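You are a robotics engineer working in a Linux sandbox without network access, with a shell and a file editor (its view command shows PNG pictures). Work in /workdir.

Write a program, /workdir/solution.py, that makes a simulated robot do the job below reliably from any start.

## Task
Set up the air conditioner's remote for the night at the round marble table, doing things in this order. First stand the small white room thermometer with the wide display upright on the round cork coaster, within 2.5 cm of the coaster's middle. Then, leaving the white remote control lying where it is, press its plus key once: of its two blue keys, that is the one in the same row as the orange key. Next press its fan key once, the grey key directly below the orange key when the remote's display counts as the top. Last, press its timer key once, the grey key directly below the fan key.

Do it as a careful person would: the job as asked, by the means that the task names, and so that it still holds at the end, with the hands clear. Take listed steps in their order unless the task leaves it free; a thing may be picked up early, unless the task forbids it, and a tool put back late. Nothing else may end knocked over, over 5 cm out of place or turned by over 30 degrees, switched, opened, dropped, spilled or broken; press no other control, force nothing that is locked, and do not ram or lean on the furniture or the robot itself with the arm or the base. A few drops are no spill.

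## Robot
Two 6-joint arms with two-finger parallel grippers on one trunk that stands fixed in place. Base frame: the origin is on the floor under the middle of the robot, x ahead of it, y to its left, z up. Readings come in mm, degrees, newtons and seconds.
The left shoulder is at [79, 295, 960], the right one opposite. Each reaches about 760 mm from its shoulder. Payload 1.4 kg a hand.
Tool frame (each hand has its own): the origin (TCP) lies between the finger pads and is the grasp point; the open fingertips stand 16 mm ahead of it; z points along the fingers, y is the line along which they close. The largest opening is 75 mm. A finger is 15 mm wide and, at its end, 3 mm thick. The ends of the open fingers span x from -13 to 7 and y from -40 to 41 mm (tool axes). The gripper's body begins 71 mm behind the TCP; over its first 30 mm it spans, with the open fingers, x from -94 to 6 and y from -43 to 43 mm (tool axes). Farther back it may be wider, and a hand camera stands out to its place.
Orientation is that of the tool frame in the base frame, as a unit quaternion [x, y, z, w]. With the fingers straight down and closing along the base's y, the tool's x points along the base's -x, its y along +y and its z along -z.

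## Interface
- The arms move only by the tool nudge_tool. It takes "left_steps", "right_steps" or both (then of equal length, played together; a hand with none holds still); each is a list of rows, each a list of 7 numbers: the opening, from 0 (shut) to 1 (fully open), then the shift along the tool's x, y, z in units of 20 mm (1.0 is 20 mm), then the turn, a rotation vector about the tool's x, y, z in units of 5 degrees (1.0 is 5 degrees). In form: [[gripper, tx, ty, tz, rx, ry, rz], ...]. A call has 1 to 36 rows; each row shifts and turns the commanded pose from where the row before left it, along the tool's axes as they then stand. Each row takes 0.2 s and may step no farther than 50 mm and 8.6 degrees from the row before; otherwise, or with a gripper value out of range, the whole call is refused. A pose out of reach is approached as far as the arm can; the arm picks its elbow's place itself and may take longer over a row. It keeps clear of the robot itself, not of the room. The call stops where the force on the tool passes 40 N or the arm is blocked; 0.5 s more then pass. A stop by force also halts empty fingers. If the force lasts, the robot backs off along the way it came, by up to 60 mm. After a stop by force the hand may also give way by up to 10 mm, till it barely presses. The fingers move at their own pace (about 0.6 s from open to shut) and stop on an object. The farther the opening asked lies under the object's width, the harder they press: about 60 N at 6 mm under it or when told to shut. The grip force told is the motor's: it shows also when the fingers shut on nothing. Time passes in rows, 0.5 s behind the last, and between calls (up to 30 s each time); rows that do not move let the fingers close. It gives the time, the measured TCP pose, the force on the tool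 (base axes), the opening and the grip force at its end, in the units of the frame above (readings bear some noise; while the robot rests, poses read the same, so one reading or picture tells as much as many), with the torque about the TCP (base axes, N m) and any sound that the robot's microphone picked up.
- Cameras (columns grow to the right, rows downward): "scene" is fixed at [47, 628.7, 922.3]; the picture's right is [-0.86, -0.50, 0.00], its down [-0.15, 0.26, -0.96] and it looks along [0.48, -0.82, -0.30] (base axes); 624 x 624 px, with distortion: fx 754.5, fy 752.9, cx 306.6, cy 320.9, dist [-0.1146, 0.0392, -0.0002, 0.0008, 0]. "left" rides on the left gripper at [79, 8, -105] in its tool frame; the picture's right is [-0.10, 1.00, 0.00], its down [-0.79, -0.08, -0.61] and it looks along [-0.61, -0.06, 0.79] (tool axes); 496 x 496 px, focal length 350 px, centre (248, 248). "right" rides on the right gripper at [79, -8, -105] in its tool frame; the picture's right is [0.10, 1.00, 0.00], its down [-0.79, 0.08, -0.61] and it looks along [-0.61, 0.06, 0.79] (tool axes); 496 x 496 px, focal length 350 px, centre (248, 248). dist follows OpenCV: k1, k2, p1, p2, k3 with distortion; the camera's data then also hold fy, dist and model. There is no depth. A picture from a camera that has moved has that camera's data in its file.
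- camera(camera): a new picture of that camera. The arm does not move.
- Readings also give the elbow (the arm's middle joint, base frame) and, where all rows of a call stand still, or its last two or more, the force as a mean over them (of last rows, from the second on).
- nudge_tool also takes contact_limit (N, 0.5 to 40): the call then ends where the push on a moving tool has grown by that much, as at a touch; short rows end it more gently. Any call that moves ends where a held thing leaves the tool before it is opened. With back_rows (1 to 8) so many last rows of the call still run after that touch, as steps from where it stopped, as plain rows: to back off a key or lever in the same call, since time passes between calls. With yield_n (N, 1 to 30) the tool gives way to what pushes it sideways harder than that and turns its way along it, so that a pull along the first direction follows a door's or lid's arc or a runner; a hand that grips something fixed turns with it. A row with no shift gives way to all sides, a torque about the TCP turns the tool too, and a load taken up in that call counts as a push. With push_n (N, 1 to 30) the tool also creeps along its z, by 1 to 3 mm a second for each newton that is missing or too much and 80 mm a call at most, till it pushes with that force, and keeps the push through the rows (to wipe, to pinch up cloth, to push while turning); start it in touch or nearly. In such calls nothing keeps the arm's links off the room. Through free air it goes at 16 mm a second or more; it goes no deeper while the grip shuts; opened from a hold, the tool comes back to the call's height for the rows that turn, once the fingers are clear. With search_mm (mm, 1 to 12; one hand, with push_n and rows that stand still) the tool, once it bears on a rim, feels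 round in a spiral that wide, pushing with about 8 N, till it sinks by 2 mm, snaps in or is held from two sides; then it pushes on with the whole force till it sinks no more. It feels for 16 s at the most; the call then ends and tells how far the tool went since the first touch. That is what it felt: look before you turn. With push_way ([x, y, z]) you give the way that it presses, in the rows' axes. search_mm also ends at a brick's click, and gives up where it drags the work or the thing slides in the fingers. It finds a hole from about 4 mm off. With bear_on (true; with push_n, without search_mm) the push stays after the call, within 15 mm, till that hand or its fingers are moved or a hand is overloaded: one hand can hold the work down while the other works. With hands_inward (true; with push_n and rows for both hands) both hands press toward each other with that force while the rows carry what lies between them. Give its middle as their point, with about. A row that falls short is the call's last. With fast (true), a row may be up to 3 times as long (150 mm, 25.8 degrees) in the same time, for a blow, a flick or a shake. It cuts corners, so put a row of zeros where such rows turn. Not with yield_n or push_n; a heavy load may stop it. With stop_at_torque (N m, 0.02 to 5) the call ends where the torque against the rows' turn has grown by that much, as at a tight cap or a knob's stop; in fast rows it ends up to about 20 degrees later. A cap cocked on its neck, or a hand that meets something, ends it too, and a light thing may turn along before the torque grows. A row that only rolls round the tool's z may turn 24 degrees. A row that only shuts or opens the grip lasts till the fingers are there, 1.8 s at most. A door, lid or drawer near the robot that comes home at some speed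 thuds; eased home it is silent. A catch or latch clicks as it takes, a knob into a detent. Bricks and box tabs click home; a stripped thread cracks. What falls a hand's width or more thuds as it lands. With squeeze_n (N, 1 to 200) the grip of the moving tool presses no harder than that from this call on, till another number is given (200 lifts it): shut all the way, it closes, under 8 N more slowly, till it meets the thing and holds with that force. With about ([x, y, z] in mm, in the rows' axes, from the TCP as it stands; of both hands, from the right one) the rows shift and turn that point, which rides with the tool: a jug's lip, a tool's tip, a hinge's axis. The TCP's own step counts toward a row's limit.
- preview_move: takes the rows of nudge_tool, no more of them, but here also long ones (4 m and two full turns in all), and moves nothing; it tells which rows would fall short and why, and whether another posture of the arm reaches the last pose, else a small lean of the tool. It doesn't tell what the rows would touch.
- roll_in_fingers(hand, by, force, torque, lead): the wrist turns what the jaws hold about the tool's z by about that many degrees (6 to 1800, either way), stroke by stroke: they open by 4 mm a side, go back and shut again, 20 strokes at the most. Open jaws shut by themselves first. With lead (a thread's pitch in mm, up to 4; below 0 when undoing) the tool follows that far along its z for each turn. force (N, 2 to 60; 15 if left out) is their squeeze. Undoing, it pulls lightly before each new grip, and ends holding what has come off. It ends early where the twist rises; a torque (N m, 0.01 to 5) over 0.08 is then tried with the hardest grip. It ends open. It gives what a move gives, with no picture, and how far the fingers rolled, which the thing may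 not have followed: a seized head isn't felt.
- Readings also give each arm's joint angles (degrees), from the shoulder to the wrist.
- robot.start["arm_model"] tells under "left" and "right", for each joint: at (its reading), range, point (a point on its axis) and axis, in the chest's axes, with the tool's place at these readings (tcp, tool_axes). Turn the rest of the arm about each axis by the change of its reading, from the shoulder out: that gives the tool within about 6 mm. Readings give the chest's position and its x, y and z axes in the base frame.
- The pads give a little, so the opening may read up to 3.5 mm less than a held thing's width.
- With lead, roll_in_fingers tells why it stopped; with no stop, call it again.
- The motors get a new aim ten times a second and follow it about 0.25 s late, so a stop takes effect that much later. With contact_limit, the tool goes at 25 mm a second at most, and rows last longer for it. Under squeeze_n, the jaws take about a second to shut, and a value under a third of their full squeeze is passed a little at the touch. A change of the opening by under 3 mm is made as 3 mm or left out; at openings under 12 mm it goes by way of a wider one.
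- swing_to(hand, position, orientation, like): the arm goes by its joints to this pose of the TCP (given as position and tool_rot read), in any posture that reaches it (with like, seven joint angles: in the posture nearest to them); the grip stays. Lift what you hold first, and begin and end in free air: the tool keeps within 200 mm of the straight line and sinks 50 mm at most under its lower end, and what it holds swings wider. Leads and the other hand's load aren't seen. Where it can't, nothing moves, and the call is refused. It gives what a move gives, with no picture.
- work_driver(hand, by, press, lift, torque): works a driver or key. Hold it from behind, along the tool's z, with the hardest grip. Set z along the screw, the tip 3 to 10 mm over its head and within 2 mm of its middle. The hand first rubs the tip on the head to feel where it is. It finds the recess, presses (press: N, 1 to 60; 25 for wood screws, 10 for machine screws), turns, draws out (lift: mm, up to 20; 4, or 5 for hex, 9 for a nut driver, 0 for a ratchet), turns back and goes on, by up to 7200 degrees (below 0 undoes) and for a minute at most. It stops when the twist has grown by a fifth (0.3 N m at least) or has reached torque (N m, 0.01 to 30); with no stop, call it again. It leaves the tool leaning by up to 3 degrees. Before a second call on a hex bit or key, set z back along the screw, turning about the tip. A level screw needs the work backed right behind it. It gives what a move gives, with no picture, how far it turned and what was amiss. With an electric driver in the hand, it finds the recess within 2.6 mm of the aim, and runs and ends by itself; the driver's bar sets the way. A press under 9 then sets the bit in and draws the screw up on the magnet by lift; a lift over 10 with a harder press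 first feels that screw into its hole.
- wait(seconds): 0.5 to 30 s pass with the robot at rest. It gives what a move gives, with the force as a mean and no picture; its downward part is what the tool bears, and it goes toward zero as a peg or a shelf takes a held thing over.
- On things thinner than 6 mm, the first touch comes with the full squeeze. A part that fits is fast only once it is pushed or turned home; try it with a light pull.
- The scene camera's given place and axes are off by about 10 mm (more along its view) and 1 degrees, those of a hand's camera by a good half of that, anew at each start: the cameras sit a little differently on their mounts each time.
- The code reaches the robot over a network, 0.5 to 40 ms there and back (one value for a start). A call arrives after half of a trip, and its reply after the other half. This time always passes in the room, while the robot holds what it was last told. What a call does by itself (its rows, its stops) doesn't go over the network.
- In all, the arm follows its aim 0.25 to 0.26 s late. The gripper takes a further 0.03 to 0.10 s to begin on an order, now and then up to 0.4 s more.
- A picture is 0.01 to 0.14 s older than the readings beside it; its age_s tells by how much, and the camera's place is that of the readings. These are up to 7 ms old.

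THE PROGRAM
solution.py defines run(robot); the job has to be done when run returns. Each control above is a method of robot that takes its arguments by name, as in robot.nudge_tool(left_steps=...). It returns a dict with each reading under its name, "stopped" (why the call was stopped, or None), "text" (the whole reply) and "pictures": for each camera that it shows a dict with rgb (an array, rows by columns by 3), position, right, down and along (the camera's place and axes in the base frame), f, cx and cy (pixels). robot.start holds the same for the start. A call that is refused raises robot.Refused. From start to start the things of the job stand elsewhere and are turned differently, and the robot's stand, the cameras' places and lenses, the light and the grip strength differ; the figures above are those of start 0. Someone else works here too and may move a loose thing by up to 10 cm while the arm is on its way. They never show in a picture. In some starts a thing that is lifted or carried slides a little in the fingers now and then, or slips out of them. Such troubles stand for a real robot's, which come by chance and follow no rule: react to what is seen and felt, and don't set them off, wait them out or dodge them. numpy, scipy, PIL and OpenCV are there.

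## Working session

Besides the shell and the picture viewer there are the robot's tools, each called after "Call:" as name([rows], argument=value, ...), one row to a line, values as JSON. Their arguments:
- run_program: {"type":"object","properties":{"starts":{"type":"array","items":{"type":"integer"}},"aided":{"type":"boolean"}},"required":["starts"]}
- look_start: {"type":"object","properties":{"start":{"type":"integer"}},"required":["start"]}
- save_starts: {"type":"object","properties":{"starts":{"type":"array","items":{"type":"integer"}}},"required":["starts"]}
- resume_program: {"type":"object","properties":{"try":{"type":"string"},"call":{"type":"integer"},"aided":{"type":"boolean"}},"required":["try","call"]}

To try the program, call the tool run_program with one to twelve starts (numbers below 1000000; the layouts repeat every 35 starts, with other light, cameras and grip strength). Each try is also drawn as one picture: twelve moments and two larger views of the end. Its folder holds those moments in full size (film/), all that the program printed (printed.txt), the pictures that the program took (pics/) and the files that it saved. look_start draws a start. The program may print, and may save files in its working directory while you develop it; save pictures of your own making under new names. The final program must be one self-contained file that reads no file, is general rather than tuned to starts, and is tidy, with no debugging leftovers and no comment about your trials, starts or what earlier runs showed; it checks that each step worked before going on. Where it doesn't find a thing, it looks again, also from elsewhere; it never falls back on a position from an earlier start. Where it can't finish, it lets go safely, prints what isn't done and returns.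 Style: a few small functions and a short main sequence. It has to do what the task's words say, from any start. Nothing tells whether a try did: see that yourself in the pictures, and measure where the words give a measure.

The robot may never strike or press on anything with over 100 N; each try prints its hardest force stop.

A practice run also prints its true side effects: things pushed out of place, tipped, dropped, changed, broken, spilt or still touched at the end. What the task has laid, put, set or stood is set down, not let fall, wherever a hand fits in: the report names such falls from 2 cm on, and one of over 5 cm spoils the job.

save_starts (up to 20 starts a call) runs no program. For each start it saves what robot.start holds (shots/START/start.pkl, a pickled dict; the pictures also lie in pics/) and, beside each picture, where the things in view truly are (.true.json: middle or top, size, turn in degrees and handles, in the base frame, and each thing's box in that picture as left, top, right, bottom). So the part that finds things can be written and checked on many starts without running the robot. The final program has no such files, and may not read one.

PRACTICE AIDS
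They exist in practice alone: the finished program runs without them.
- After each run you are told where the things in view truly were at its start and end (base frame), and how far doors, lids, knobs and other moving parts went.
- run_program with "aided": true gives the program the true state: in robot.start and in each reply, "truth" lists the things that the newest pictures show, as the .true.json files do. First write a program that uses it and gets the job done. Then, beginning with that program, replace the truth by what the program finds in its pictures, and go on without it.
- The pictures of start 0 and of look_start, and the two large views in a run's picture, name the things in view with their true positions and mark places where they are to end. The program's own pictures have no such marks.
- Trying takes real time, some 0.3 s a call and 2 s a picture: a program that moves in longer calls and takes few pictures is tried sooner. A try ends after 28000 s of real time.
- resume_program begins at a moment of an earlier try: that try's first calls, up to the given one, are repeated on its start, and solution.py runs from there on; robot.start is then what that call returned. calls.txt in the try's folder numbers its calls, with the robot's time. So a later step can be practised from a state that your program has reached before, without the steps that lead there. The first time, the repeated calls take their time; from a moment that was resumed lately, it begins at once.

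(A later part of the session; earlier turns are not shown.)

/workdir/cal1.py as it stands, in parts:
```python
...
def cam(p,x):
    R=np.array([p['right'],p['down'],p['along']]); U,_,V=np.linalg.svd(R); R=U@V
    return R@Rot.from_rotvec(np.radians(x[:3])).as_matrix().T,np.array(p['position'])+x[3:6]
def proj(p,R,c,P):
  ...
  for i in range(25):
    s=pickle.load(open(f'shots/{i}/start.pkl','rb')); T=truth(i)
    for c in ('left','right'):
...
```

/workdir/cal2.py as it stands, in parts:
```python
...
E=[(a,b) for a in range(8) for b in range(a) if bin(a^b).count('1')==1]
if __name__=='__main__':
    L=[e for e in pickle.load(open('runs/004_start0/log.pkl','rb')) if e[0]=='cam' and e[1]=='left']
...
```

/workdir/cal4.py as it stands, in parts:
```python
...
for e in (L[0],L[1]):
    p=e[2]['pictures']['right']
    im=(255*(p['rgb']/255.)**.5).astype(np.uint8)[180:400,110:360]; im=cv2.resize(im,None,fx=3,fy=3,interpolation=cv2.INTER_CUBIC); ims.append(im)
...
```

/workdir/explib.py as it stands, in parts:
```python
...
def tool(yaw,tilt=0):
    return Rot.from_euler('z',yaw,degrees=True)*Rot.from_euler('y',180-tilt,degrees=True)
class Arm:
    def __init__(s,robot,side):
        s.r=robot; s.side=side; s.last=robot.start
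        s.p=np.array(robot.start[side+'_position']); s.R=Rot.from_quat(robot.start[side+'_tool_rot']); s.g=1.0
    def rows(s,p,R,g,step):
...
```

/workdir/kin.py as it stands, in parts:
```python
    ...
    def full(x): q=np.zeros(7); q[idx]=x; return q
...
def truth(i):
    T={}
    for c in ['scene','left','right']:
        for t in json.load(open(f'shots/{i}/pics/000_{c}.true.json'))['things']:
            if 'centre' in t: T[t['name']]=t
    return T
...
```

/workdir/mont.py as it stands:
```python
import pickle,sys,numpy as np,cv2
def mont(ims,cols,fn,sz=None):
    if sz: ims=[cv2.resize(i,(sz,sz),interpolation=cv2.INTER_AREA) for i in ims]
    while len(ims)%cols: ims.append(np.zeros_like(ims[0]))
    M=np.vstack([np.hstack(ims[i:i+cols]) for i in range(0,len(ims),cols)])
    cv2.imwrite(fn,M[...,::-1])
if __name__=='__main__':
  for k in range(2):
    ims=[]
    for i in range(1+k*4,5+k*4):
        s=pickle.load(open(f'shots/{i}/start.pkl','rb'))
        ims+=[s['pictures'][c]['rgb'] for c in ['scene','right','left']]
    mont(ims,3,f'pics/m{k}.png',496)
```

View /workdir/pics/m1.png

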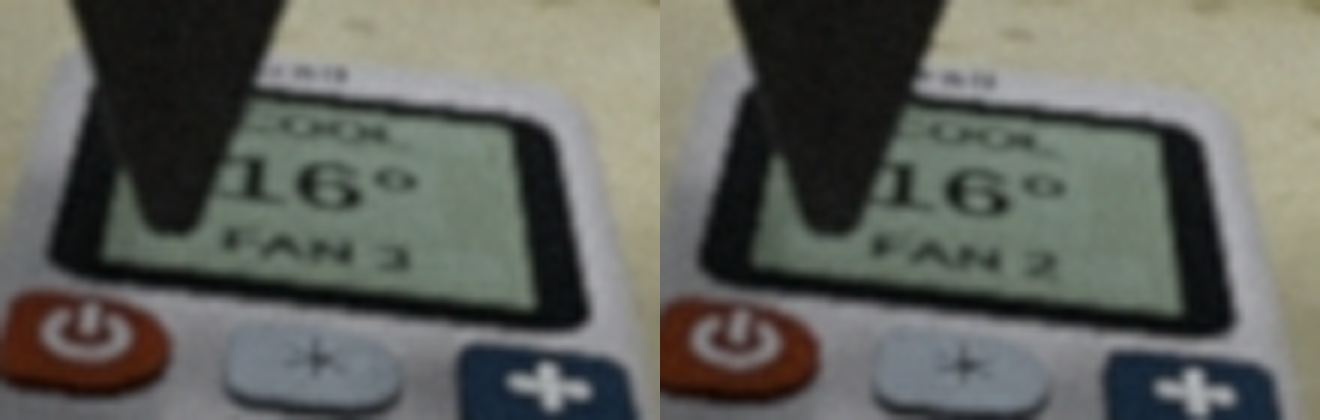

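```bash
cd /workdir; cat > vis.py <<'E'
from collections import namedtuple

import cv2
import numpy as np
from scipy.ndimage import map_coordinates
from scipy.spatial.transform import Rotation

UP = np.array([0.0, 0.0, 1.0])
TABLE_Z = 550.0

# ---------------------------------------------------------------- shapes

Pose = namedtuple("Pose", "at axes")
Fit = namedtuple("Fit", "pose match seen")
Model = namedtuple("Model", "parts probes yaws")


def turn(axis, degrees):
    return Rotation.from_rotvec(np.multiply(axis, degrees), degrees=True).as_matrix()


def placed(pose, points):
    return np.asarray(points, float) @ pose.axes.T + pose.at


def slab(xs, ys, zs, radius):
    """Corner points of an upright prism whose outline is a rounded rectangle."""
    count = 4 * max(3, int(1.5 * radius ** 0.5))
    angles = (np.arange(count) + 0.5) * 2 * np.pi / count
    x = np.where(np.cos(angles) > 0, xs[1] - radius, xs[0] + radius) + radius * np.cos(angles)
    y = np.where(np.sin(angles) > 0, ys[1] - radius, ys[0] + radius) + radius * np.sin(angles)
    return np.vstack([np.c_[x, y, np.full(count, z)] for z in zs])


def disc(radius, zs):
    angles = np.linspace(0, 2 * np.pi, 120, endpoint=False)
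    return np.vstack([np.c_[radius * np.cos(angles), radius * np.sin(angles), np.full(120, z)] for z in zs])


def key_shape(name, length, width, radius):
    x, y, z = KEYS[name]
    return slab((x - length / 2, x + length / 2), (y - width / 2, y + width / 2), (z - 2, z), radius)


KEYS = {"power": (20, 17.5, 24), "plus": (20, -17.5, 24), "minus": (0, -17.5, 24),
        "fan": (0, 17.5, 24), "timer": (-19, 17.5, 24)}

MARBLE_RADIUS = 271.6
TABLE = Model([("marble edge", disc(MARBLE_RADIUS, [0]))],
              [("marble", disc(245, [0])[::3]), ("wood", disc(290, [0])[::3])], [0])
COASTER = Model([("cork", disc(50, [0, 6]))],
                [("cork", np.vstack([disc(40, [6])[::15], disc(18, [6])[::30]])), ("no cork", disc(62, [0])[::15])], [0])
THERMOMETER = Model(
    [("white", np.vstack([slab((-14, 2), (-46, 46), (10, 80), 4), slab((-12, 0), (-43, 43), (6, 84), 3),
                          slab((2, 5.5), (-41, 41), (10, 80), 0.5)])),
     ("slate", slab((-25, 25), (-34.5, 34.5), (0, 6), 1))],
    [("case", [(-5, y, z) for y in (-40, -20, 0, 20, 40) for z in (20, 50, 78)]),
     ("no marble", [(x, y, 3) for x in (-21, 21) for y in (-30, 0, 30)]),
     ("no case", [(-5, y, z) for y in (-58, 58) for z in (20, 70)])],
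    range(0, 180, 15))
REMOTE = Model(
    [("dark", key_shape("power", 12, 12.5, 5)), ("dark", key_shape("plus", 12, 12.5, 2.5)),
     ("dark", key_shape("minus", 12, 12.5, 2.5)), ("bright", slab((33, 66), (-18, 18), [22.5], 0.5)),
     ("dark", slab((30, 69), (-21.5, 21.5), [22.5], 3)), ("plastic", slab((-81, 81), (-27.5, 27.5), (2, 20), 9))],
    [("orange", [KEYS["power"]]), ("blue", [KEYS["plus"]]), ("blue", [KEYS["minus"]]),
     ("green", [(x, y, 22) for x in (40, 60) for y in (-12, 12)]),
     ("plastic", [(x, y, 22) for x in (-40, -70) for y in (-18, 18)])],
    range(0, 360, 10))

FINGERTIP = np.array([(6, 0, 16), (6, 2, 16), (-4, 0, 16), (-4, 2, 16), (6, 0, -3), (6, 6.5, -3), (-27, 0, -3), (-27, 6.5, -3)], float)
FINGER_ROOT = np.array([(6, 0, -3), (6, 6.5, -3), (-27, 0, -3), (-27, 6.5, -3), (6, 0, -60), (6, 33, -60), (-80, 0, -60), (-80, 33, -60)], float)


def fingers(opening, shapes):
    return [("dark", (shape + (0, opening / 2, 0)) * (1, side, 1)) for shape in shapes for side in (1, -1)]


# ---------------------------------------------------------------- vision

def ramp(values, zero, one):
    return np.clip((values - zero) / (one - zero), 0, 1)


def colour_maps(rgb):
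    """How well each pixel suits each material, judged against the marble's own colour."""
    light = cv2.GaussianBlur(rgb.astype(np.float32), (0, 0), 1) + 4
    grey, yellow, red = light[..., 1], np.log(light[..., 1] / light[..., 2]), np.log(light[..., 0] / light[..., 1])
    stone = (grey > 80) & (yellow > 0.1) & (red < 0.2)
    stone[len(stone) // 2:] = False
    if not stone.any():
        stone[:] = True
    grey, yellow, red = grey / np.median(grey[stone]), yellow - np.median(yellow[stone]), red - np.median(red[stone])
    lit, pale = ramp(grey, 0.3, 0.55), ramp(yellow, -0.02, -0.12)
    cork = ramp(cv2.GaussianBlur(red, (0, 0), 1), 0.05, 0.22) * ramp(red, 0.45, 0.35)
    wood = ramp(red, 0.15, 0.3) * ramp(grey, 0.45, 0.3)
    green = ramp(red, -0.04, -0.09) * ramp(yellow, -0.18, -0.12) * lit
    marble = (1 - pale) * lit * (1 - cork) * (1 - green)
    case = np.maximum(pale * lit, green)
    return {"bright": grey, "dark": -grey, "marble": marble, "no marble": 1 - marble, "wood": wood,
            "marble edge": grey * cv2.dilate(wood, np.ones((11, 11))),
            "cork": cork, "no cork": 1 - cork, "white": pale * lit, "case": case, "no case": 1 - case,
            "slate": ramp(grey, 0.8, 0.2) * ramp(red, 0.2, 0.05), "plastic": ramp(yellow, 0, -0.2) * lit, "green": green,
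            "orange": cv2.dilate(ramp(red, 0.25, 0.5), np.ones((3, 3))),
            "blue": cv2.dilate(ramp(red, -0.12, -0.3), np.ones((3, 3)))}


class View:
    """A hand camera's picture, the camera's pose, and which pixels are hidden."""

    def __init__(self, picture):
        self.maps = colour_maps(picture["rgb"])
        self.focal, self.centre = picture["f"], np.array([picture["cx"], picture["cy"]]) - 0.5
        axes = np.array([picture["right"], picture["down"], picture["along"]]).T
        self.camera = Pose(np.array(picture["position"], float), Rotation.from_matrix(axes).as_matrix())
        self.hidden = np.zeros(picture["rgb"].shape[:2], np.uint8)

    def project(self, points):
        local = (points - self.camera.at) @ self.camera.axes
        return self.focal * local[..., :2] / np.maximum(local[..., 2:], 5) + self.centre

    def read(self, image, pixels, outside=0.0):
        return map_coordinates(image, [pixels[..., 1], pixels[..., 0]], order=1, cval=outside, output=np.float32)

    def cover(self, mask, points, margin):
        hull = cv2.convexHull(np.round(self.project(points)).astype(np.int32))
        cv2.fillConvexPoly(mask, hull, 1)
        cv2.polylines(mask, [hull], True, 1, 2 * margin + 1)

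    def hide(self, parts, pose):
        for _, points in parts:
            self.cover(self.hidden, placed(pose, points), 4)


def outline(view, points, hidden):
    """Visible points on a convex body's silhouette, with their outward normals in the picture."""
    pixels = view.project(points)
    start = cv2.convexHull(pixels.astype(np.float32), returnPoints=False)[:, 0]
    end = np.roll(start, -1)
    sides = pixels[end] - pixels[start]
    lengths = np.linalg.norm(sides, axis=1) + 1e-9
    way = np.r_[0, np.cumsum(lengths)]
    marks = np.arange(0, way[-1], max(2.5, way[-1] / 1000))
    side = np.searchsorted(way, marks, "right") - 1
    share = ((marks - way[side]) / lengths[side])[:, None]
    samples = (1 - share) * points[start[side]] + share * points[end[side]]
    normals = (sides / lengths[:, None])[side, ::-1] * (1, -1)
    visible = view.read(hidden, view.project(samples), outside=1) == 0
    return samples[visible], normals[visible], len(marks)


def edges(view, parts, pose, reach):
    """Silhouette points, their normals, and how far along each the picture's edge lies (nan: no edge)."""
    hidden, found, total = view.hidden.copy(), [], 0
    offsets = np.arange(-reach - 1, reach + 1.1, 0.5)
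    for material, shape in parts:
        points, normals, count = outline(view, placed(pose, shape), hidden)
        view.cover(hidden, placed(pose, shape), 1)
        pixels = view.project(points)[:, None] + offsets[:, None] * normals[:, None]
        profile = view.read(view.maps[material], pixels, np.nan)
        profile[view.read(view.hidden, pixels) > 0] = np.nan
        step = np.nan_to_num(profile[:, :-4] - profile[:, 4:])
        middle = offsets[2:-2]
        best = np.argmax(step * np.exp(-0.5 * (middle / reach) ** 2), axis=1)
        peak = step[np.arange(len(step)), best]
        weight = np.clip(step - 0.6 * peak[:, None], 0, None) * (abs(middle - middle[best, None]) <= 2)
        gap = weight @ middle / (weight.sum(axis=1) + 1e-9)
        found.append((points, normals, np.where(peak > EDGE_STEP.get(material, 0.2), gap, np.nan)))
        total += count
    return (*(np.concatenate(column) for column in zip(*found)), total)


EDGE_STEP = {"dark": 0.1, "bright": 0.1, "marble edge": 0.1}


def fit(view, parts, pose, prior, slack, reach=16):
    """Pull a model onto the picture's edges; slack (mm, then degrees) is how far it may stray from prior."""
    stiffness = 1 / np.r_[slack[:3], np.radians(slack[3:])] ** 2
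    for reach in np.r_[np.geomspace(reach, 3, 7), 3, 3, 3].round():
        points, normals, gaps, _ = edges(view, parts, pose, reach)
        points, normals, gaps = (a[np.isfinite(gaps)] for a in (points, normals, gaps))
        pull = np.stack([((view.project(points + 0.1 * axis) - view.project(points)) * normals).sum(1) * 10
                         for axis in np.eye(3)], axis=1)
        slopes = np.c_[pull, np.cross(points - pose.at, pull)]
        stray = np.r_[pose.at - prior.at, Rotation.from_matrix(pose.axes @ prior.axes.T).as_rotvec()]
        change = np.zeros(6)
        for _ in range(4):
            weights = 1 / (1 + ((gaps - slopes @ change) / (reach / 3)) ** 2) / (reach / 2) ** 2
            change = np.linalg.solve((slopes.T * weights) @ slopes + np.diag(stiffness),
                                     (slopes.T * weights) @ gaps - stiffness * stray)
        pose = Pose(pose.at + change[:3], Rotation.from_rotvec(change[3:]).as_matrix() @ pose.axes)
    _, _, gaps, total = edges(view, parts, pose, 3)
    return Fit(pose, np.sum(abs(gaps) < 1.6) / max(len(gaps), 30), len(gaps) / max(total, 1))


def guesses(view, model, middle, radius, spacing, count):
    """The most promising upright poses on a grid over the table, going by colour alone."""
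    steps = np.arange(-radius, radius + 1, spacing)
    grid = np.stack(np.meshgrid(steps, steps, [0]), -1).reshape(-1, 3)
    grid = grid[np.linalg.norm(grid, axis=1) <= radius] + (middle[0], middle[1], TABLE_Z)
    scores = np.zeros((len(model.yaws), len(grid)))
    for material, probes in model.probes:
        votes = (2 * view.maps[material] - 1) * (view.hidden == 0)
        for row, yaw in zip(scores, model.yaws):
            row += view.read(votes, view.project(grid[:, None] + probes @ turn(UP, yaw).T)).mean(axis=1)
    poses = []
    for _ in range(count):
        row, column = np.unravel_index(scores.argmax(), scores.shape)
        poses.append(Pose(grid[column], turn(UP, model.yaws[row])))
        alike = abs((np.array(model.yaws) - model.yaws[row] + 180) % 360 - 180) <= 30
        scores[np.ix_(alike, np.linalg.norm(grid - grid[column], axis=1) < 6 * spacing)] = -9
    return poses
E
cat > t_fing.py <<'E'
from vis import *
import pickle
np.set_printoptions(suppress=True,linewidth=200,precision=2)
def draw(view,rgb,parts,pose,col=(255,0,0),s=1):
    pts,n,g,_=edges(view,parts,pose,3)
    for p,gg in zip(view.project(pts),g):
        cv2.circle(rgb,tuple(np.int32(((p+.5)*s-.5)*16)),16,(0,255,0) if abs(gg)<1.6 else col,-1,cv2.LINE_AA,4)
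if __name__=='__main__':
  ims=[];A={'left':[],'right':[]}
  for i in range(25):
    s=pickle.load(open(f'shots/{i}/start.pkl','rb'))
    for c in ('left','right'):
        v=View(s['pictures'][c]); tool=Pose(np.array(s[c+'_position']),Rotation.from_quat(s[c+'_tool_rot']).as_matrix())
        v.camera=Pose((v.camera.at-tool.at)@tool.axes,tool.axes.T@v.camera.axes); I=Pose(np.zeros(3),np.eye(3))
        parts=fingers(s[c+'_width'],[FINGERTIP])
        f=fit(v,parts,I,I,[6,6,6,.5,.5,.5],24)
        print(i,c,v.camera.at,f.pose.at,Rotation.from_matrix(f.pose.axes).as_rotvec(degrees=True),round(f.match,2)); A[c].append(f.pose.at)
        if i in (0,24):
            im=cv2.resize(s['pictures'][c]['rgb'],None,fx=2,fy=2); draw(v,im,fingers(75,[FINGERTIP,FINGER_ROOT]),f.pose,s=2); ims.append(im[360:860])
  for c in A: print(c,np.median(A[c],0),np.std(A[c],0))
  from mont import mont; mont(ims,2,'pics/m1.png')
E
python3 t_fing.py | tail -22
```

```text
15 left [  78.86    7.61 -104.08] [-0.83  1.16 -2.02] [-0.07 -0.16  0.15] 0.39
15 right [  79.45   -8.25 -105.19] [-0.33 -0.17 -2.63] [-0.13  0.03  0.1 ] 0.55
16 left [  79.44    7.57 -104.28] [-3.93  1.59  3.21] [-0.19 -0.08  0.29] 0.56
16 right [  79.73   -7.3  -105.8 ] [ 13.97   1.11 -12.51] [-0.05 -0.06 -0.07] 0.53
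17 left [  78.78    7.45 -104.08] [ 2.71 -3.7  -1.82] [ 0.26 -0.15 -0.21] 0.36
17 right [  79.66   -8.19 -105.63] [ 3.93 -3.9  -5.05] [-0.07 -0.03 -0.08] 0.38
18 left [  79.33    7.49 -104.14] [ 1.29 -1.67  4.46] [-0.17 -0.07  0.42] 0.39
18 right [  79.67   -7.46 -105.74] [-3.05  1.5  -0.8 ] [ 0.    0.04 -0.33] 0.37
19 left [  79.45    7.23 -104.26] [-7.82  1.79 -0.27] [-0.38  0.    0.37] 0.41
19 right [  80.09   -7.81 -105.67] [ 7.87 -1.27 -6.93] [-0.11 -0.08  0.01] 0.45
20 left [  78.99    7.72 -103.87] [ 4.26  2.85 -9.15] [-0.11  0.01  0.11] 0.48
20 right [  79.48   -8.16 -105.49] [-6.39 -4.85  0.89] [ 0.06 -0.02 -0.18] 0.5
21 left [  79.39    7.57 -104.33] [-1.04 -4.37  1.98] [-0.01 -0.1   0.16] 0.45
21 right [  79.33   -7.37 -105.4 ] [ 1.44  2.16 -2.61] [ 0.09 -0.04 -0.06] 0.54
22 left [  78.96    7.94 -103.94] [ 5.23 -0.4  -9.16] [ 0.07 -0.18 -0.15] 0.47
22 right [  79.18   -8.71 -105.87] [-2.48 -3.33 -0.4 ] [-0.04 -0.08  0.23] 0.26
23 left [  78.91    7.33 -103.88] [ 0.99 -4.48  2.62] [-0.05 -0.12  0.35] 0.43
23 right [  79.74   -8.32 -105.66] [ 4.2  4.5 -0.6] [ 0.36 -0.05 -0.61] 0.39
24 left [  79.16    7.48 -104.09] [ 1.31 -1.52 -0.85] [-0.28 -0.05  0.37] 0.42
24 right [  79.75   -7.81 -105.66] [-9.85 -5.53 -0.02] [-0.   -0.09 -0.11] 0.38
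left [ 0.5  -0.4   0.47] [4.01 4.03 5.55]
right [ 0.81 -1.27 -2.61] [5.06 2.94 3.76]
```

View /workdir/pics/m1.png

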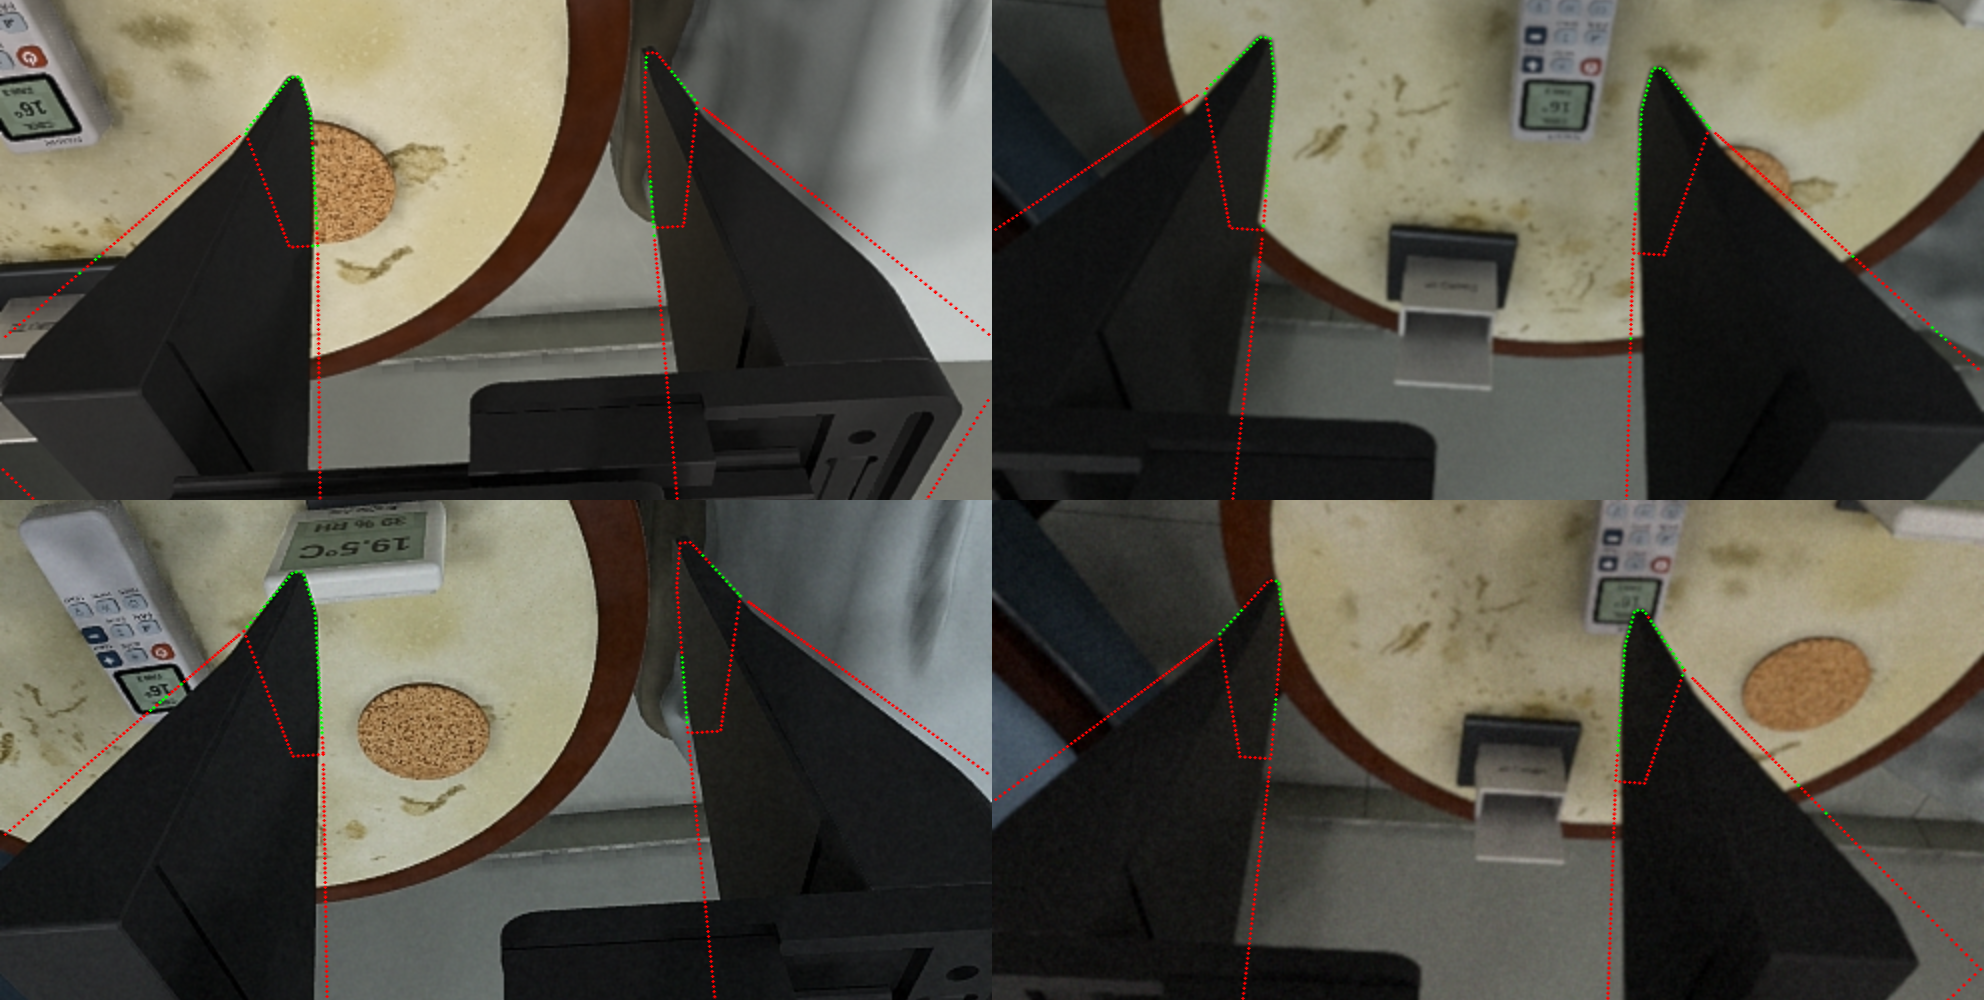

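```bash
cd /workdir; cat > hand.py <<'E'


def upright(pose):
    return Pose(np.r_[pose.at[:2], TABLE_Z], turn(UP, heading(pose.axes[:, 0])))


def refine(view, model, guess):
    return fit(view, model.parts, guess, upright(guess), (30, 30, 3, 1, 1, 20))


def convincing(result):
    return result.match > 0.65 and result.seen > 0.3


def locate(view, model, expected=None):
    """Where the thing stands in this view: near the expected pose if it is still there, else anywhere; or None."""
    def best_of(poses):
        if model is THERMOMETER:
            poses += [Pose(p.at - 8.5 * p.axes[:, 0], turn(UP, 180) @ p.axes) for p in poses]
        results = [r for r in (refine(view, model, p) for p in poses) if convincing(r)]
        return max(results, key=lambda r: r.match).pose if results else None

    return (expected and best_of([expected])) or best_of(guesses(view, model, view.table, MARBLE_RADIUS, 5, 6))


# ---------------------------------------------------------------- motion

class Trouble(Exception):
    """A step did not go as planned."""


class Hand:
    """One arm. Its pose is the motors' reading, corrected by what its camera last saw of the table."""

    def __init__(self, robot, side):
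        self.robot, self.side, self.grip = robot, side, 1.0
        self.note(robot.start)
        self.shoulder = np.array(robot.start["arm_model"][side]["point"][0])
        self.mount = within(self.reading, camera_pose(robot.start["pictures"][side]))
        self.finger_fit = Fit(ORIGIN, 0, 0)
        self.error, self.table = ORIGIN, None

    def note(self, reply):
        self.reading = Pose(np.array(reply[self.side + "_position"]),
                            Rotation.from_quat(reply[self.side + "_tool_rot"]).as_matrix())
        self.opening = reply[self.side + "_width"]

    @property
    def pose(self):
        return Pose(self.reading.at + self.error.at, self.error.axes @ self.reading.axes)

    def play(self, rows, **options):
        reply = self.robot.nudge_tool(**{self.side + "_steps": [[self.grip, *map(float, row)] for row in rows]}, **options)
        self.note(reply)
        return reply

    def rows_for(self, shift, axes=None, step=30):
        spin = np.zeros(3) if axes is None else Rotation.from_matrix(self.pose.axes.T @ axes).as_rotvec(degrees=True)
        count = int(np.ceil(max(1, np.linalg.norm(shift) / step, np.linalg.norm(spin) / min(8, step / 3))))
        return [np.r_[shift @ self.reading.axes @ turn(spin, i / count) / 20, spin / 5] / count for i in range(count)]

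    def move(self, at, axes=None, step=30, tolerance=None):
        """Go straight to a pose; with a tolerance, make up for what the joints' friction leaves undone."""
        for _ in range(6):
            rows = self.rows_for(at - self.pose.at, axes, step) + [np.zeros(6)]
            for first in range(0, len(rows), 36):
                stopped = self.play(rows[first:first + 36])["stopped"]
                if stopped:
                    raise Trouble(f"the {self.side} arm was {stopped}")
            if tolerance is None or np.linalg.norm(at - self.pose.at) < tolerance:
                return
            axes = None

    def set_grip(self, grip):
        self.grip = grip
        self.play([np.zeros(6)] * 3)

    def look(self):
        """A new view, levelled on the table's edge, with the gripper masked out."""
        view = View(self.robot.camera(camera=self.side)["pictures"][self.side])
        self.reading = joined(view.camera, within(self.mount, ORIGIN))
        if self.opening > 70:
            view.camera = self.mount
            result = fit(view, fingers(self.opening, [FINGERTIP]), ORIGIN, ORIGIN, (6, 6, 6, 0.3, 0.3, 0.3), 24)
            self.finger_fit = max(self.finger_fit, result, key=lambda r: r.match)
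        camera = within(self.finger_fit.pose, self.mount)
        view.camera = camera
        view.hide(fingers(self.opening, [FINGERTIP, FINGER_ROOT]), ORIGIN)
        view.hidden[int(view.project(np.array([6, 0, -55]))[1]):] = 1
        view.camera = joined(self.pose, camera)
        self.level(view)
        view.camera, view.table = joined(self.pose, camera), self.table
        return view

    def level(self, view):
        if self.table is None:
            guess, slack = guesses(view, TABLE, self.pose.at, 400, 10, 1)[0], (40, 40, 25, 4, 4, 0.1)
        else:
            guess, slack = Pose(self.table, np.eye(3)), (15, 15, 8, 1.5, 1.5, 0.1)
        table, match, seen = fit(view, TABLE.parts, guess, guess, slack, 32)
        if match > 0.5 and seen > 0.1:
            tilt = Rotation.align_vectors([UP], [table.axes[:, 2]])[0].as_matrix()
            middle = self.pose.at + tilt @ (table.at - self.pose.at)
            self.error = Pose(self.error.at + UP * (TABLE_Z - middle[2]), tilt @ self.error.axes)
            self.table = np.r_[middle[:2], TABLE_Z]
E
python3 - <<'E'
s=open('vis.py').read()
s=s.replace('''def slab(''','''def joined(frame, pose):
    """A pose given in a frame, as seen from outside it."""
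    return Pose(placed(frame, pose.at), frame.axes @ pose.axes)


def within(frame, pose):
    """A pose as seen from a frame."""
    return Pose((pose.at - frame.at) @ frame.axes, frame.axes.T @ pose.axes)


def heading(vector):
    return np.degrees(np.arctan2(vector[1], vector[0]))


def slab(''',1)
s=s.replace('''Model = namedtuple("Model", "parts probes yaws")
''','''Model = namedtuple("Model", "parts probes yaws")
ORIGIN = Pose(np.zeros(3), np.eye(3))
''')
s=s.replace('''        axes = np.array([picture["right"], picture["down"], picture["along"]]).T
        self.camera = Pose(np.array(picture["position"], float), Rotation.from_matrix(axes).as_matrix())
''','''        self.camera, self.table = camera_pose(picture), None
''')
s=s.replace('''class View:''','''def camera_pose(picture):
    axes = np.array([picture["right"], picture["down"], picture["along"]]).T
    return Pose(np.array(picture["position"], float), Rotation.from_matrix(axes).as_matrix())


class View:''')
open('vis.py','w').write(s)
E
cat vis.py hand.py > core.py
cat > t_det.py <<'E'
from core import *
import core,pickle,time,sys
from kin import truth
np.set_printoptions(suppress=True,linewidth=200,precision=1)
class Fake:
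    def __init__(s,st): s.start=st
    def camera(s,camera): return s.start
F=[];of=core.fit
def ff(*a,**k):
    r=of(*a,**k); F.append((a[1],r)); return r
core.fit=ff
for i in range(25):
    s=pickle.load(open(f'shots/{i}/start.pkl','rb')); T=truth(i)
    for c in ('left','right'):
        t=time.time(); h=Hand(Fake(s),c); v=h.look(); out=f'{i}{c[0]} tab {F[-1][1].match:.2f}/{F[-1][1].seen:.2f} {Rotation.from_matrix(h.error.axes).as_rotvec(degrees=True)[:2]} {h.error.at[2]:.0f}'
        if h.table is None: print(out,'NO TABLE'); continue
        C=np.array(T['round marble table']['centre'][:2])
        for n,m in (('room thermometer',THERMOMETER),('coaster',COASTER),('white remote control',REMOTE)):
            F.clear(); p=locate(v,m); b=max((r for _,r in F),key=lambda r:r.match)
            if p is None: out+=f' | none {b.match:.2f}/{b.seen:.2f}'; continue
            b=[r for _,r in F if r.pose is p][0]; d=T[n]['centre'][:2]-C; e=p.at[:2]-h.table[:2]
            oth=max([r.match for _,r in F if np.linalg.norm(r.pose.at-p.at)>30 and r.seen>.3]+[0])
            out+=f' | {b.match:.2f}/{b.seen:.2f} o{oth:.2f} {e-d} z{p.at[2]-550:.0f} y{heading(p.axes[:,0]):.0f}'
        print(out,f'{time.time()-t:.1f}s')
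E
python3 t_det.py
```

```text
0l tab 0.99/0.26 [2.1 2.8] 3 | 0.89/0.72 o0.27 [9.7 3.2] z-2 y-3 | 1.00/0.46 o0.00 [ 6.  -7.7] z-2 y-1 | 1.00/0.39 o0.12 [-0.8  1.4] z1 y1 0.9s
0r tab 0.56/0.41 [1.7 8.2] 15 | none 0.47/0.79 | none 0.43/0.16 | none 0.83/0.15 1.0s
1l tab 0.97/0.22 [ 0.6 -0.4] -2 | 0.74/0.73 o0.23 [ 1.8 -2.4] z-4 y-1 | 1.00/1.00 o0.00 [ 6.4 -6.4] z-7 y1 | 0.86/0.63 o0.22 [-1.2  1.9] z-0 y3 1.0s
1r tab 0.84/0.20 [-3.  -5.4] -23 | none 0.58/0.69 | none 0.63/0.71 | none 0.64/0.77 1.3s
2l tab 0.98/0.39 [0.5 0.2] -1 | 0.92/0.70 o0.51 [-2.1 -2.5] z-3 y2 | 1.00/0.70 o0.00 [-1.7 -0.7] z-3 y-3 | 0.99/0.74 o0.18 [ 1.8 -1.7] z-2 y5 1.6s
2r tab 1.00/0.19 [-1.8  2.4] -2 | none 0.30/0.56 | 0.97/0.31 o0.17 [-1.8 -0.3] z-0 y1 | 1.00/0.82 o0.00 [ 1.4 -0.3] z-3 y5 1.0s
3l tab 0.93/0.26 [-1.1 -2.2] -0 | none 0.30/0.63 | 1.00/1.00 o0.19 [ 3.  -2.6] z-7 y2 | 0.94/0.59 o0.20 [-0.8  0.3] z0 y4 0.9s
3r tab 0.91/0.36 [-0.6  1. ] -2 | none 0.42/0.58 | none 0.60/0.26 | 0.83/0.73 o0.42 [3.6 1.5] z-6 y6 1.0s
4l tab 1.00/0.29 [-0.3 -1.2] -1 | 0.81/0.74 o0.21 [2.4 5.2] z-3 y-2 | 1.00/1.00 o0.14 [11.  -6.6] z-6 y1 | 0.87/0.61 o0.12 [-1.2  2.8] z-1 y1 0.9s
4r tab 0.82/0.41 [-1.8 -0.4] -2 | 0.80/0.77 o0.37 [0.9 2.6] z-3 y-0 | none 0.50/0.20 | 0.91/0.82 o0.08 [1.1 2.1] z-4 y3 0.9s
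5l tab 1.00/0.31 [ 0.3 -4.2] -0 | 0.87/0.72 o0.37 [ 3.7 -1.3] z-5 y-1 | 1.00/1.00 o0.18 [ 5.2 -4.4] z-6 y4 | 0.98/0.64 o0.00 [ 0.3 -0.1] z-2 y3 1.3s
5r tab 0.85/0.29 [ 0.4 -1. ] -6 | none 0.47/0.57 | none 0.50/0.19 | 0.90/0.73 o0.00 [ 3.5 -0.3] z-8 y5 0.9s
6l tab 0.96/0.24 [-1.  -0.4] -2 | 0.81/0.82 o0.52 [ 3.6 -0.7] z-2 y179 | 1.00/1.00 o0.00 [ 3.7 -2.5] z-7 y-2 | 0.97/0.73 o0.21 [-0.1  1.1] z-1 y3 1.1s
6r tab 0.74/0.20 [ 2.3 -1.6] -44 | none 0.53/0.75 | 0.95/0.50 o0.00 [ 11.  -29.4] z-2 y-3 | none 0.59/0.88 1.0s
7l tab 1.00/0.29 [-3.9 -3.5] -1 | 0.75/0.73 o0.49 [3.2 5.1] z-2 y-3 | 1.00/1.00 o0.21 [ 9.  -4.7] z-6 y1 | 0.93/0.80 o0.17 [-0.5  2. ] z-2 y1 0.9s
7r tab 0.91/0.20 [-2.8 -4.4] -30 | none 0.50/0.42 | 0.95/0.34 o0.04 [-11.8 -30.9] z-1 y1 | none 0.63/0.82 0.9s
8l tab 1.00/0.32 [ 0.3 -2.5] -1 | 0.79/0.71 o0.24 [-0.7 -3.2] z-2 y1 | 1.00/0.74 o0.00 [ 0.9 -2.6] z-4 y-1 | 0.99/0.72 o0.15 [ 1.6 -1.6] z-3 y4 0.9s
8r tab 0.87/0.25 [-2.9 -3.5] -20 | none 0.58/0.73 | 0.67/0.78 o0.00 [-10.4 -31.9] z-3 y2 | none 0.67/0.14 0.9s
9l tab 0.96/0.22 [1.3 3. ] -3 | 0.97/0.33 o0.32 [5.6 6.6] z1 y-3 | 1.00/1.00 o0.00 [ 8.2 -5.4] z-7 y4 | none 0.97/0.09 0.9s
9r tab 0.80/0.22 [-0.9 -1.8] 1 | none 0.53/0.74 | 1.00/0.50 o0.00 [-2.9  4.8] z-3 y-4 | 0.83/0.93 o0.04 [1.5 2.4] z-2 y5 0.9sTraceback (most recent call last):
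  File "/workdir/t_det.py", line 15, in <module>
    t=time.time(); h=Hand(Fake(s),c); v=h.look(); out=f'{i}{c[0]} tab {F[-1][1].match:.2f}/{F[-1][1].seen:.2f} {Rotation.from_matrix(h.error.axes).as_rotvec(degrees=True)[:2]} {h.error.at[2]:.0f}'
                                        ~~~~~~^^
  File "/workdir/core.py", line 321, in look
    self.level(view)
    ~~~~~~~~~~^^^^^^
  File "/workdir/core.py", line 330, in level
    table, match, seen = fit(view, TABLE.parts, guess, guess, slack, 32)
                         ~~~^^^^^^^^^^^^^^^^^^^^^^^^^^^^^^^^^^^^^^^^^^^^
  File "/workdir/t_det.py", line 10, in ff
    r=of(*a,**k); F.append((a[1],r)); return r
  File "/workdir/core.py", line 198, in fit
    points, normals, gaps, _ = edges(view, parts, pose, reach)
                               ~~~~~^^^^^^^^^^^^^^^^^^^^^^^^^^
  File "/workdir/core.py", line 175, in edges
    points, normals, count = outline(view, placed(pose, shape), hidden)
                             ~~~~~~~^^^^^^^^^^^^^^^^^^^^^^^^^^^^^^^^^^^
  File "/workdir/core.py", line 163, in outline
    share = ((marks - way[side]) / lengths[side])[:, None]
                                   ~~~~~~~^^^^^^
IndexError: index 120 is out of bounds for axis 0 with size 120
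```

```bash
cd /workdir; python3 - <<'E'
s=open('vis.py').read()
s=s.replace('''    way = np.r_[0, np.cumsum(lengths)]
    marks = np.arange(0, way[-1], max(2.5, way[-1] / 1000))
    side = np.searchsorted(way, marks, "right") - 1
    share = ((marks - way[side]) / lengths[side])[:, None]
''','''    way = np.r_[0, np.cumsum(np.minimum(lengths, 400))]
    marks = np.interp(np.arange(0, way[-1] - 0.1, 2.5), way, np.arange(len(way)))
    side, share = marks.astype(int), marks[:, None] % 1
''')
open('vis.py','w').write(s)
E
cat vis.py hand.py > core.py
cat > dbg.py <<'E'
import numpy as np,cv2
def draw(C,view,rgb,parts,pose,s=1):
    pts,n,g,_=C.edges(view,parts,pose,3)
    for p,gg in zip(view.project(pts),g):
        cv2.circle(rgb,tuple(int(a) for a in ((p+.5)*s-.5)*16),12,(0,255,0) if abs(gg)<1.6 else (255,0,0),-1,cv2.LINE_AA,4)
E
cat > t_tab.py <<'E'
from core import *
import core,pickle,dbg
from mont import mont
class Fake:
    def __init__(s,st): s.start=st
    def camera(s,camera): return s.start
ims=[]
of=core.fit
def ff(v,parts,pose,*a,**k):
    r=of(v,parts,pose,*a,**k)
    if parts is TABLE.parts:
        im=rgb.copy(); im[v.hidden>0]//=2; dbg.draw(core,v,im,parts,pose); dbg.draw(core,v,im,parts,r.pose); ims.append(im); ims.append(np.repeat(np.uint8(np.clip(v.maps['marble edge'],0,1)*255)[...,None],3,2))
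    return r
core.fit=ff
for i in (0,1,6):
    s=pickle.load(open(f'shots/{i}/start.pkl','rb')); rgb=s['pictures']['right']['rgb']
    h=Hand(Fake(s),'right'); v=h.look()
mont(ims[::2]+ims[1::2],3,'pics/m1.png')
E
python3 t_tab.py
```

```text
(no output)
```

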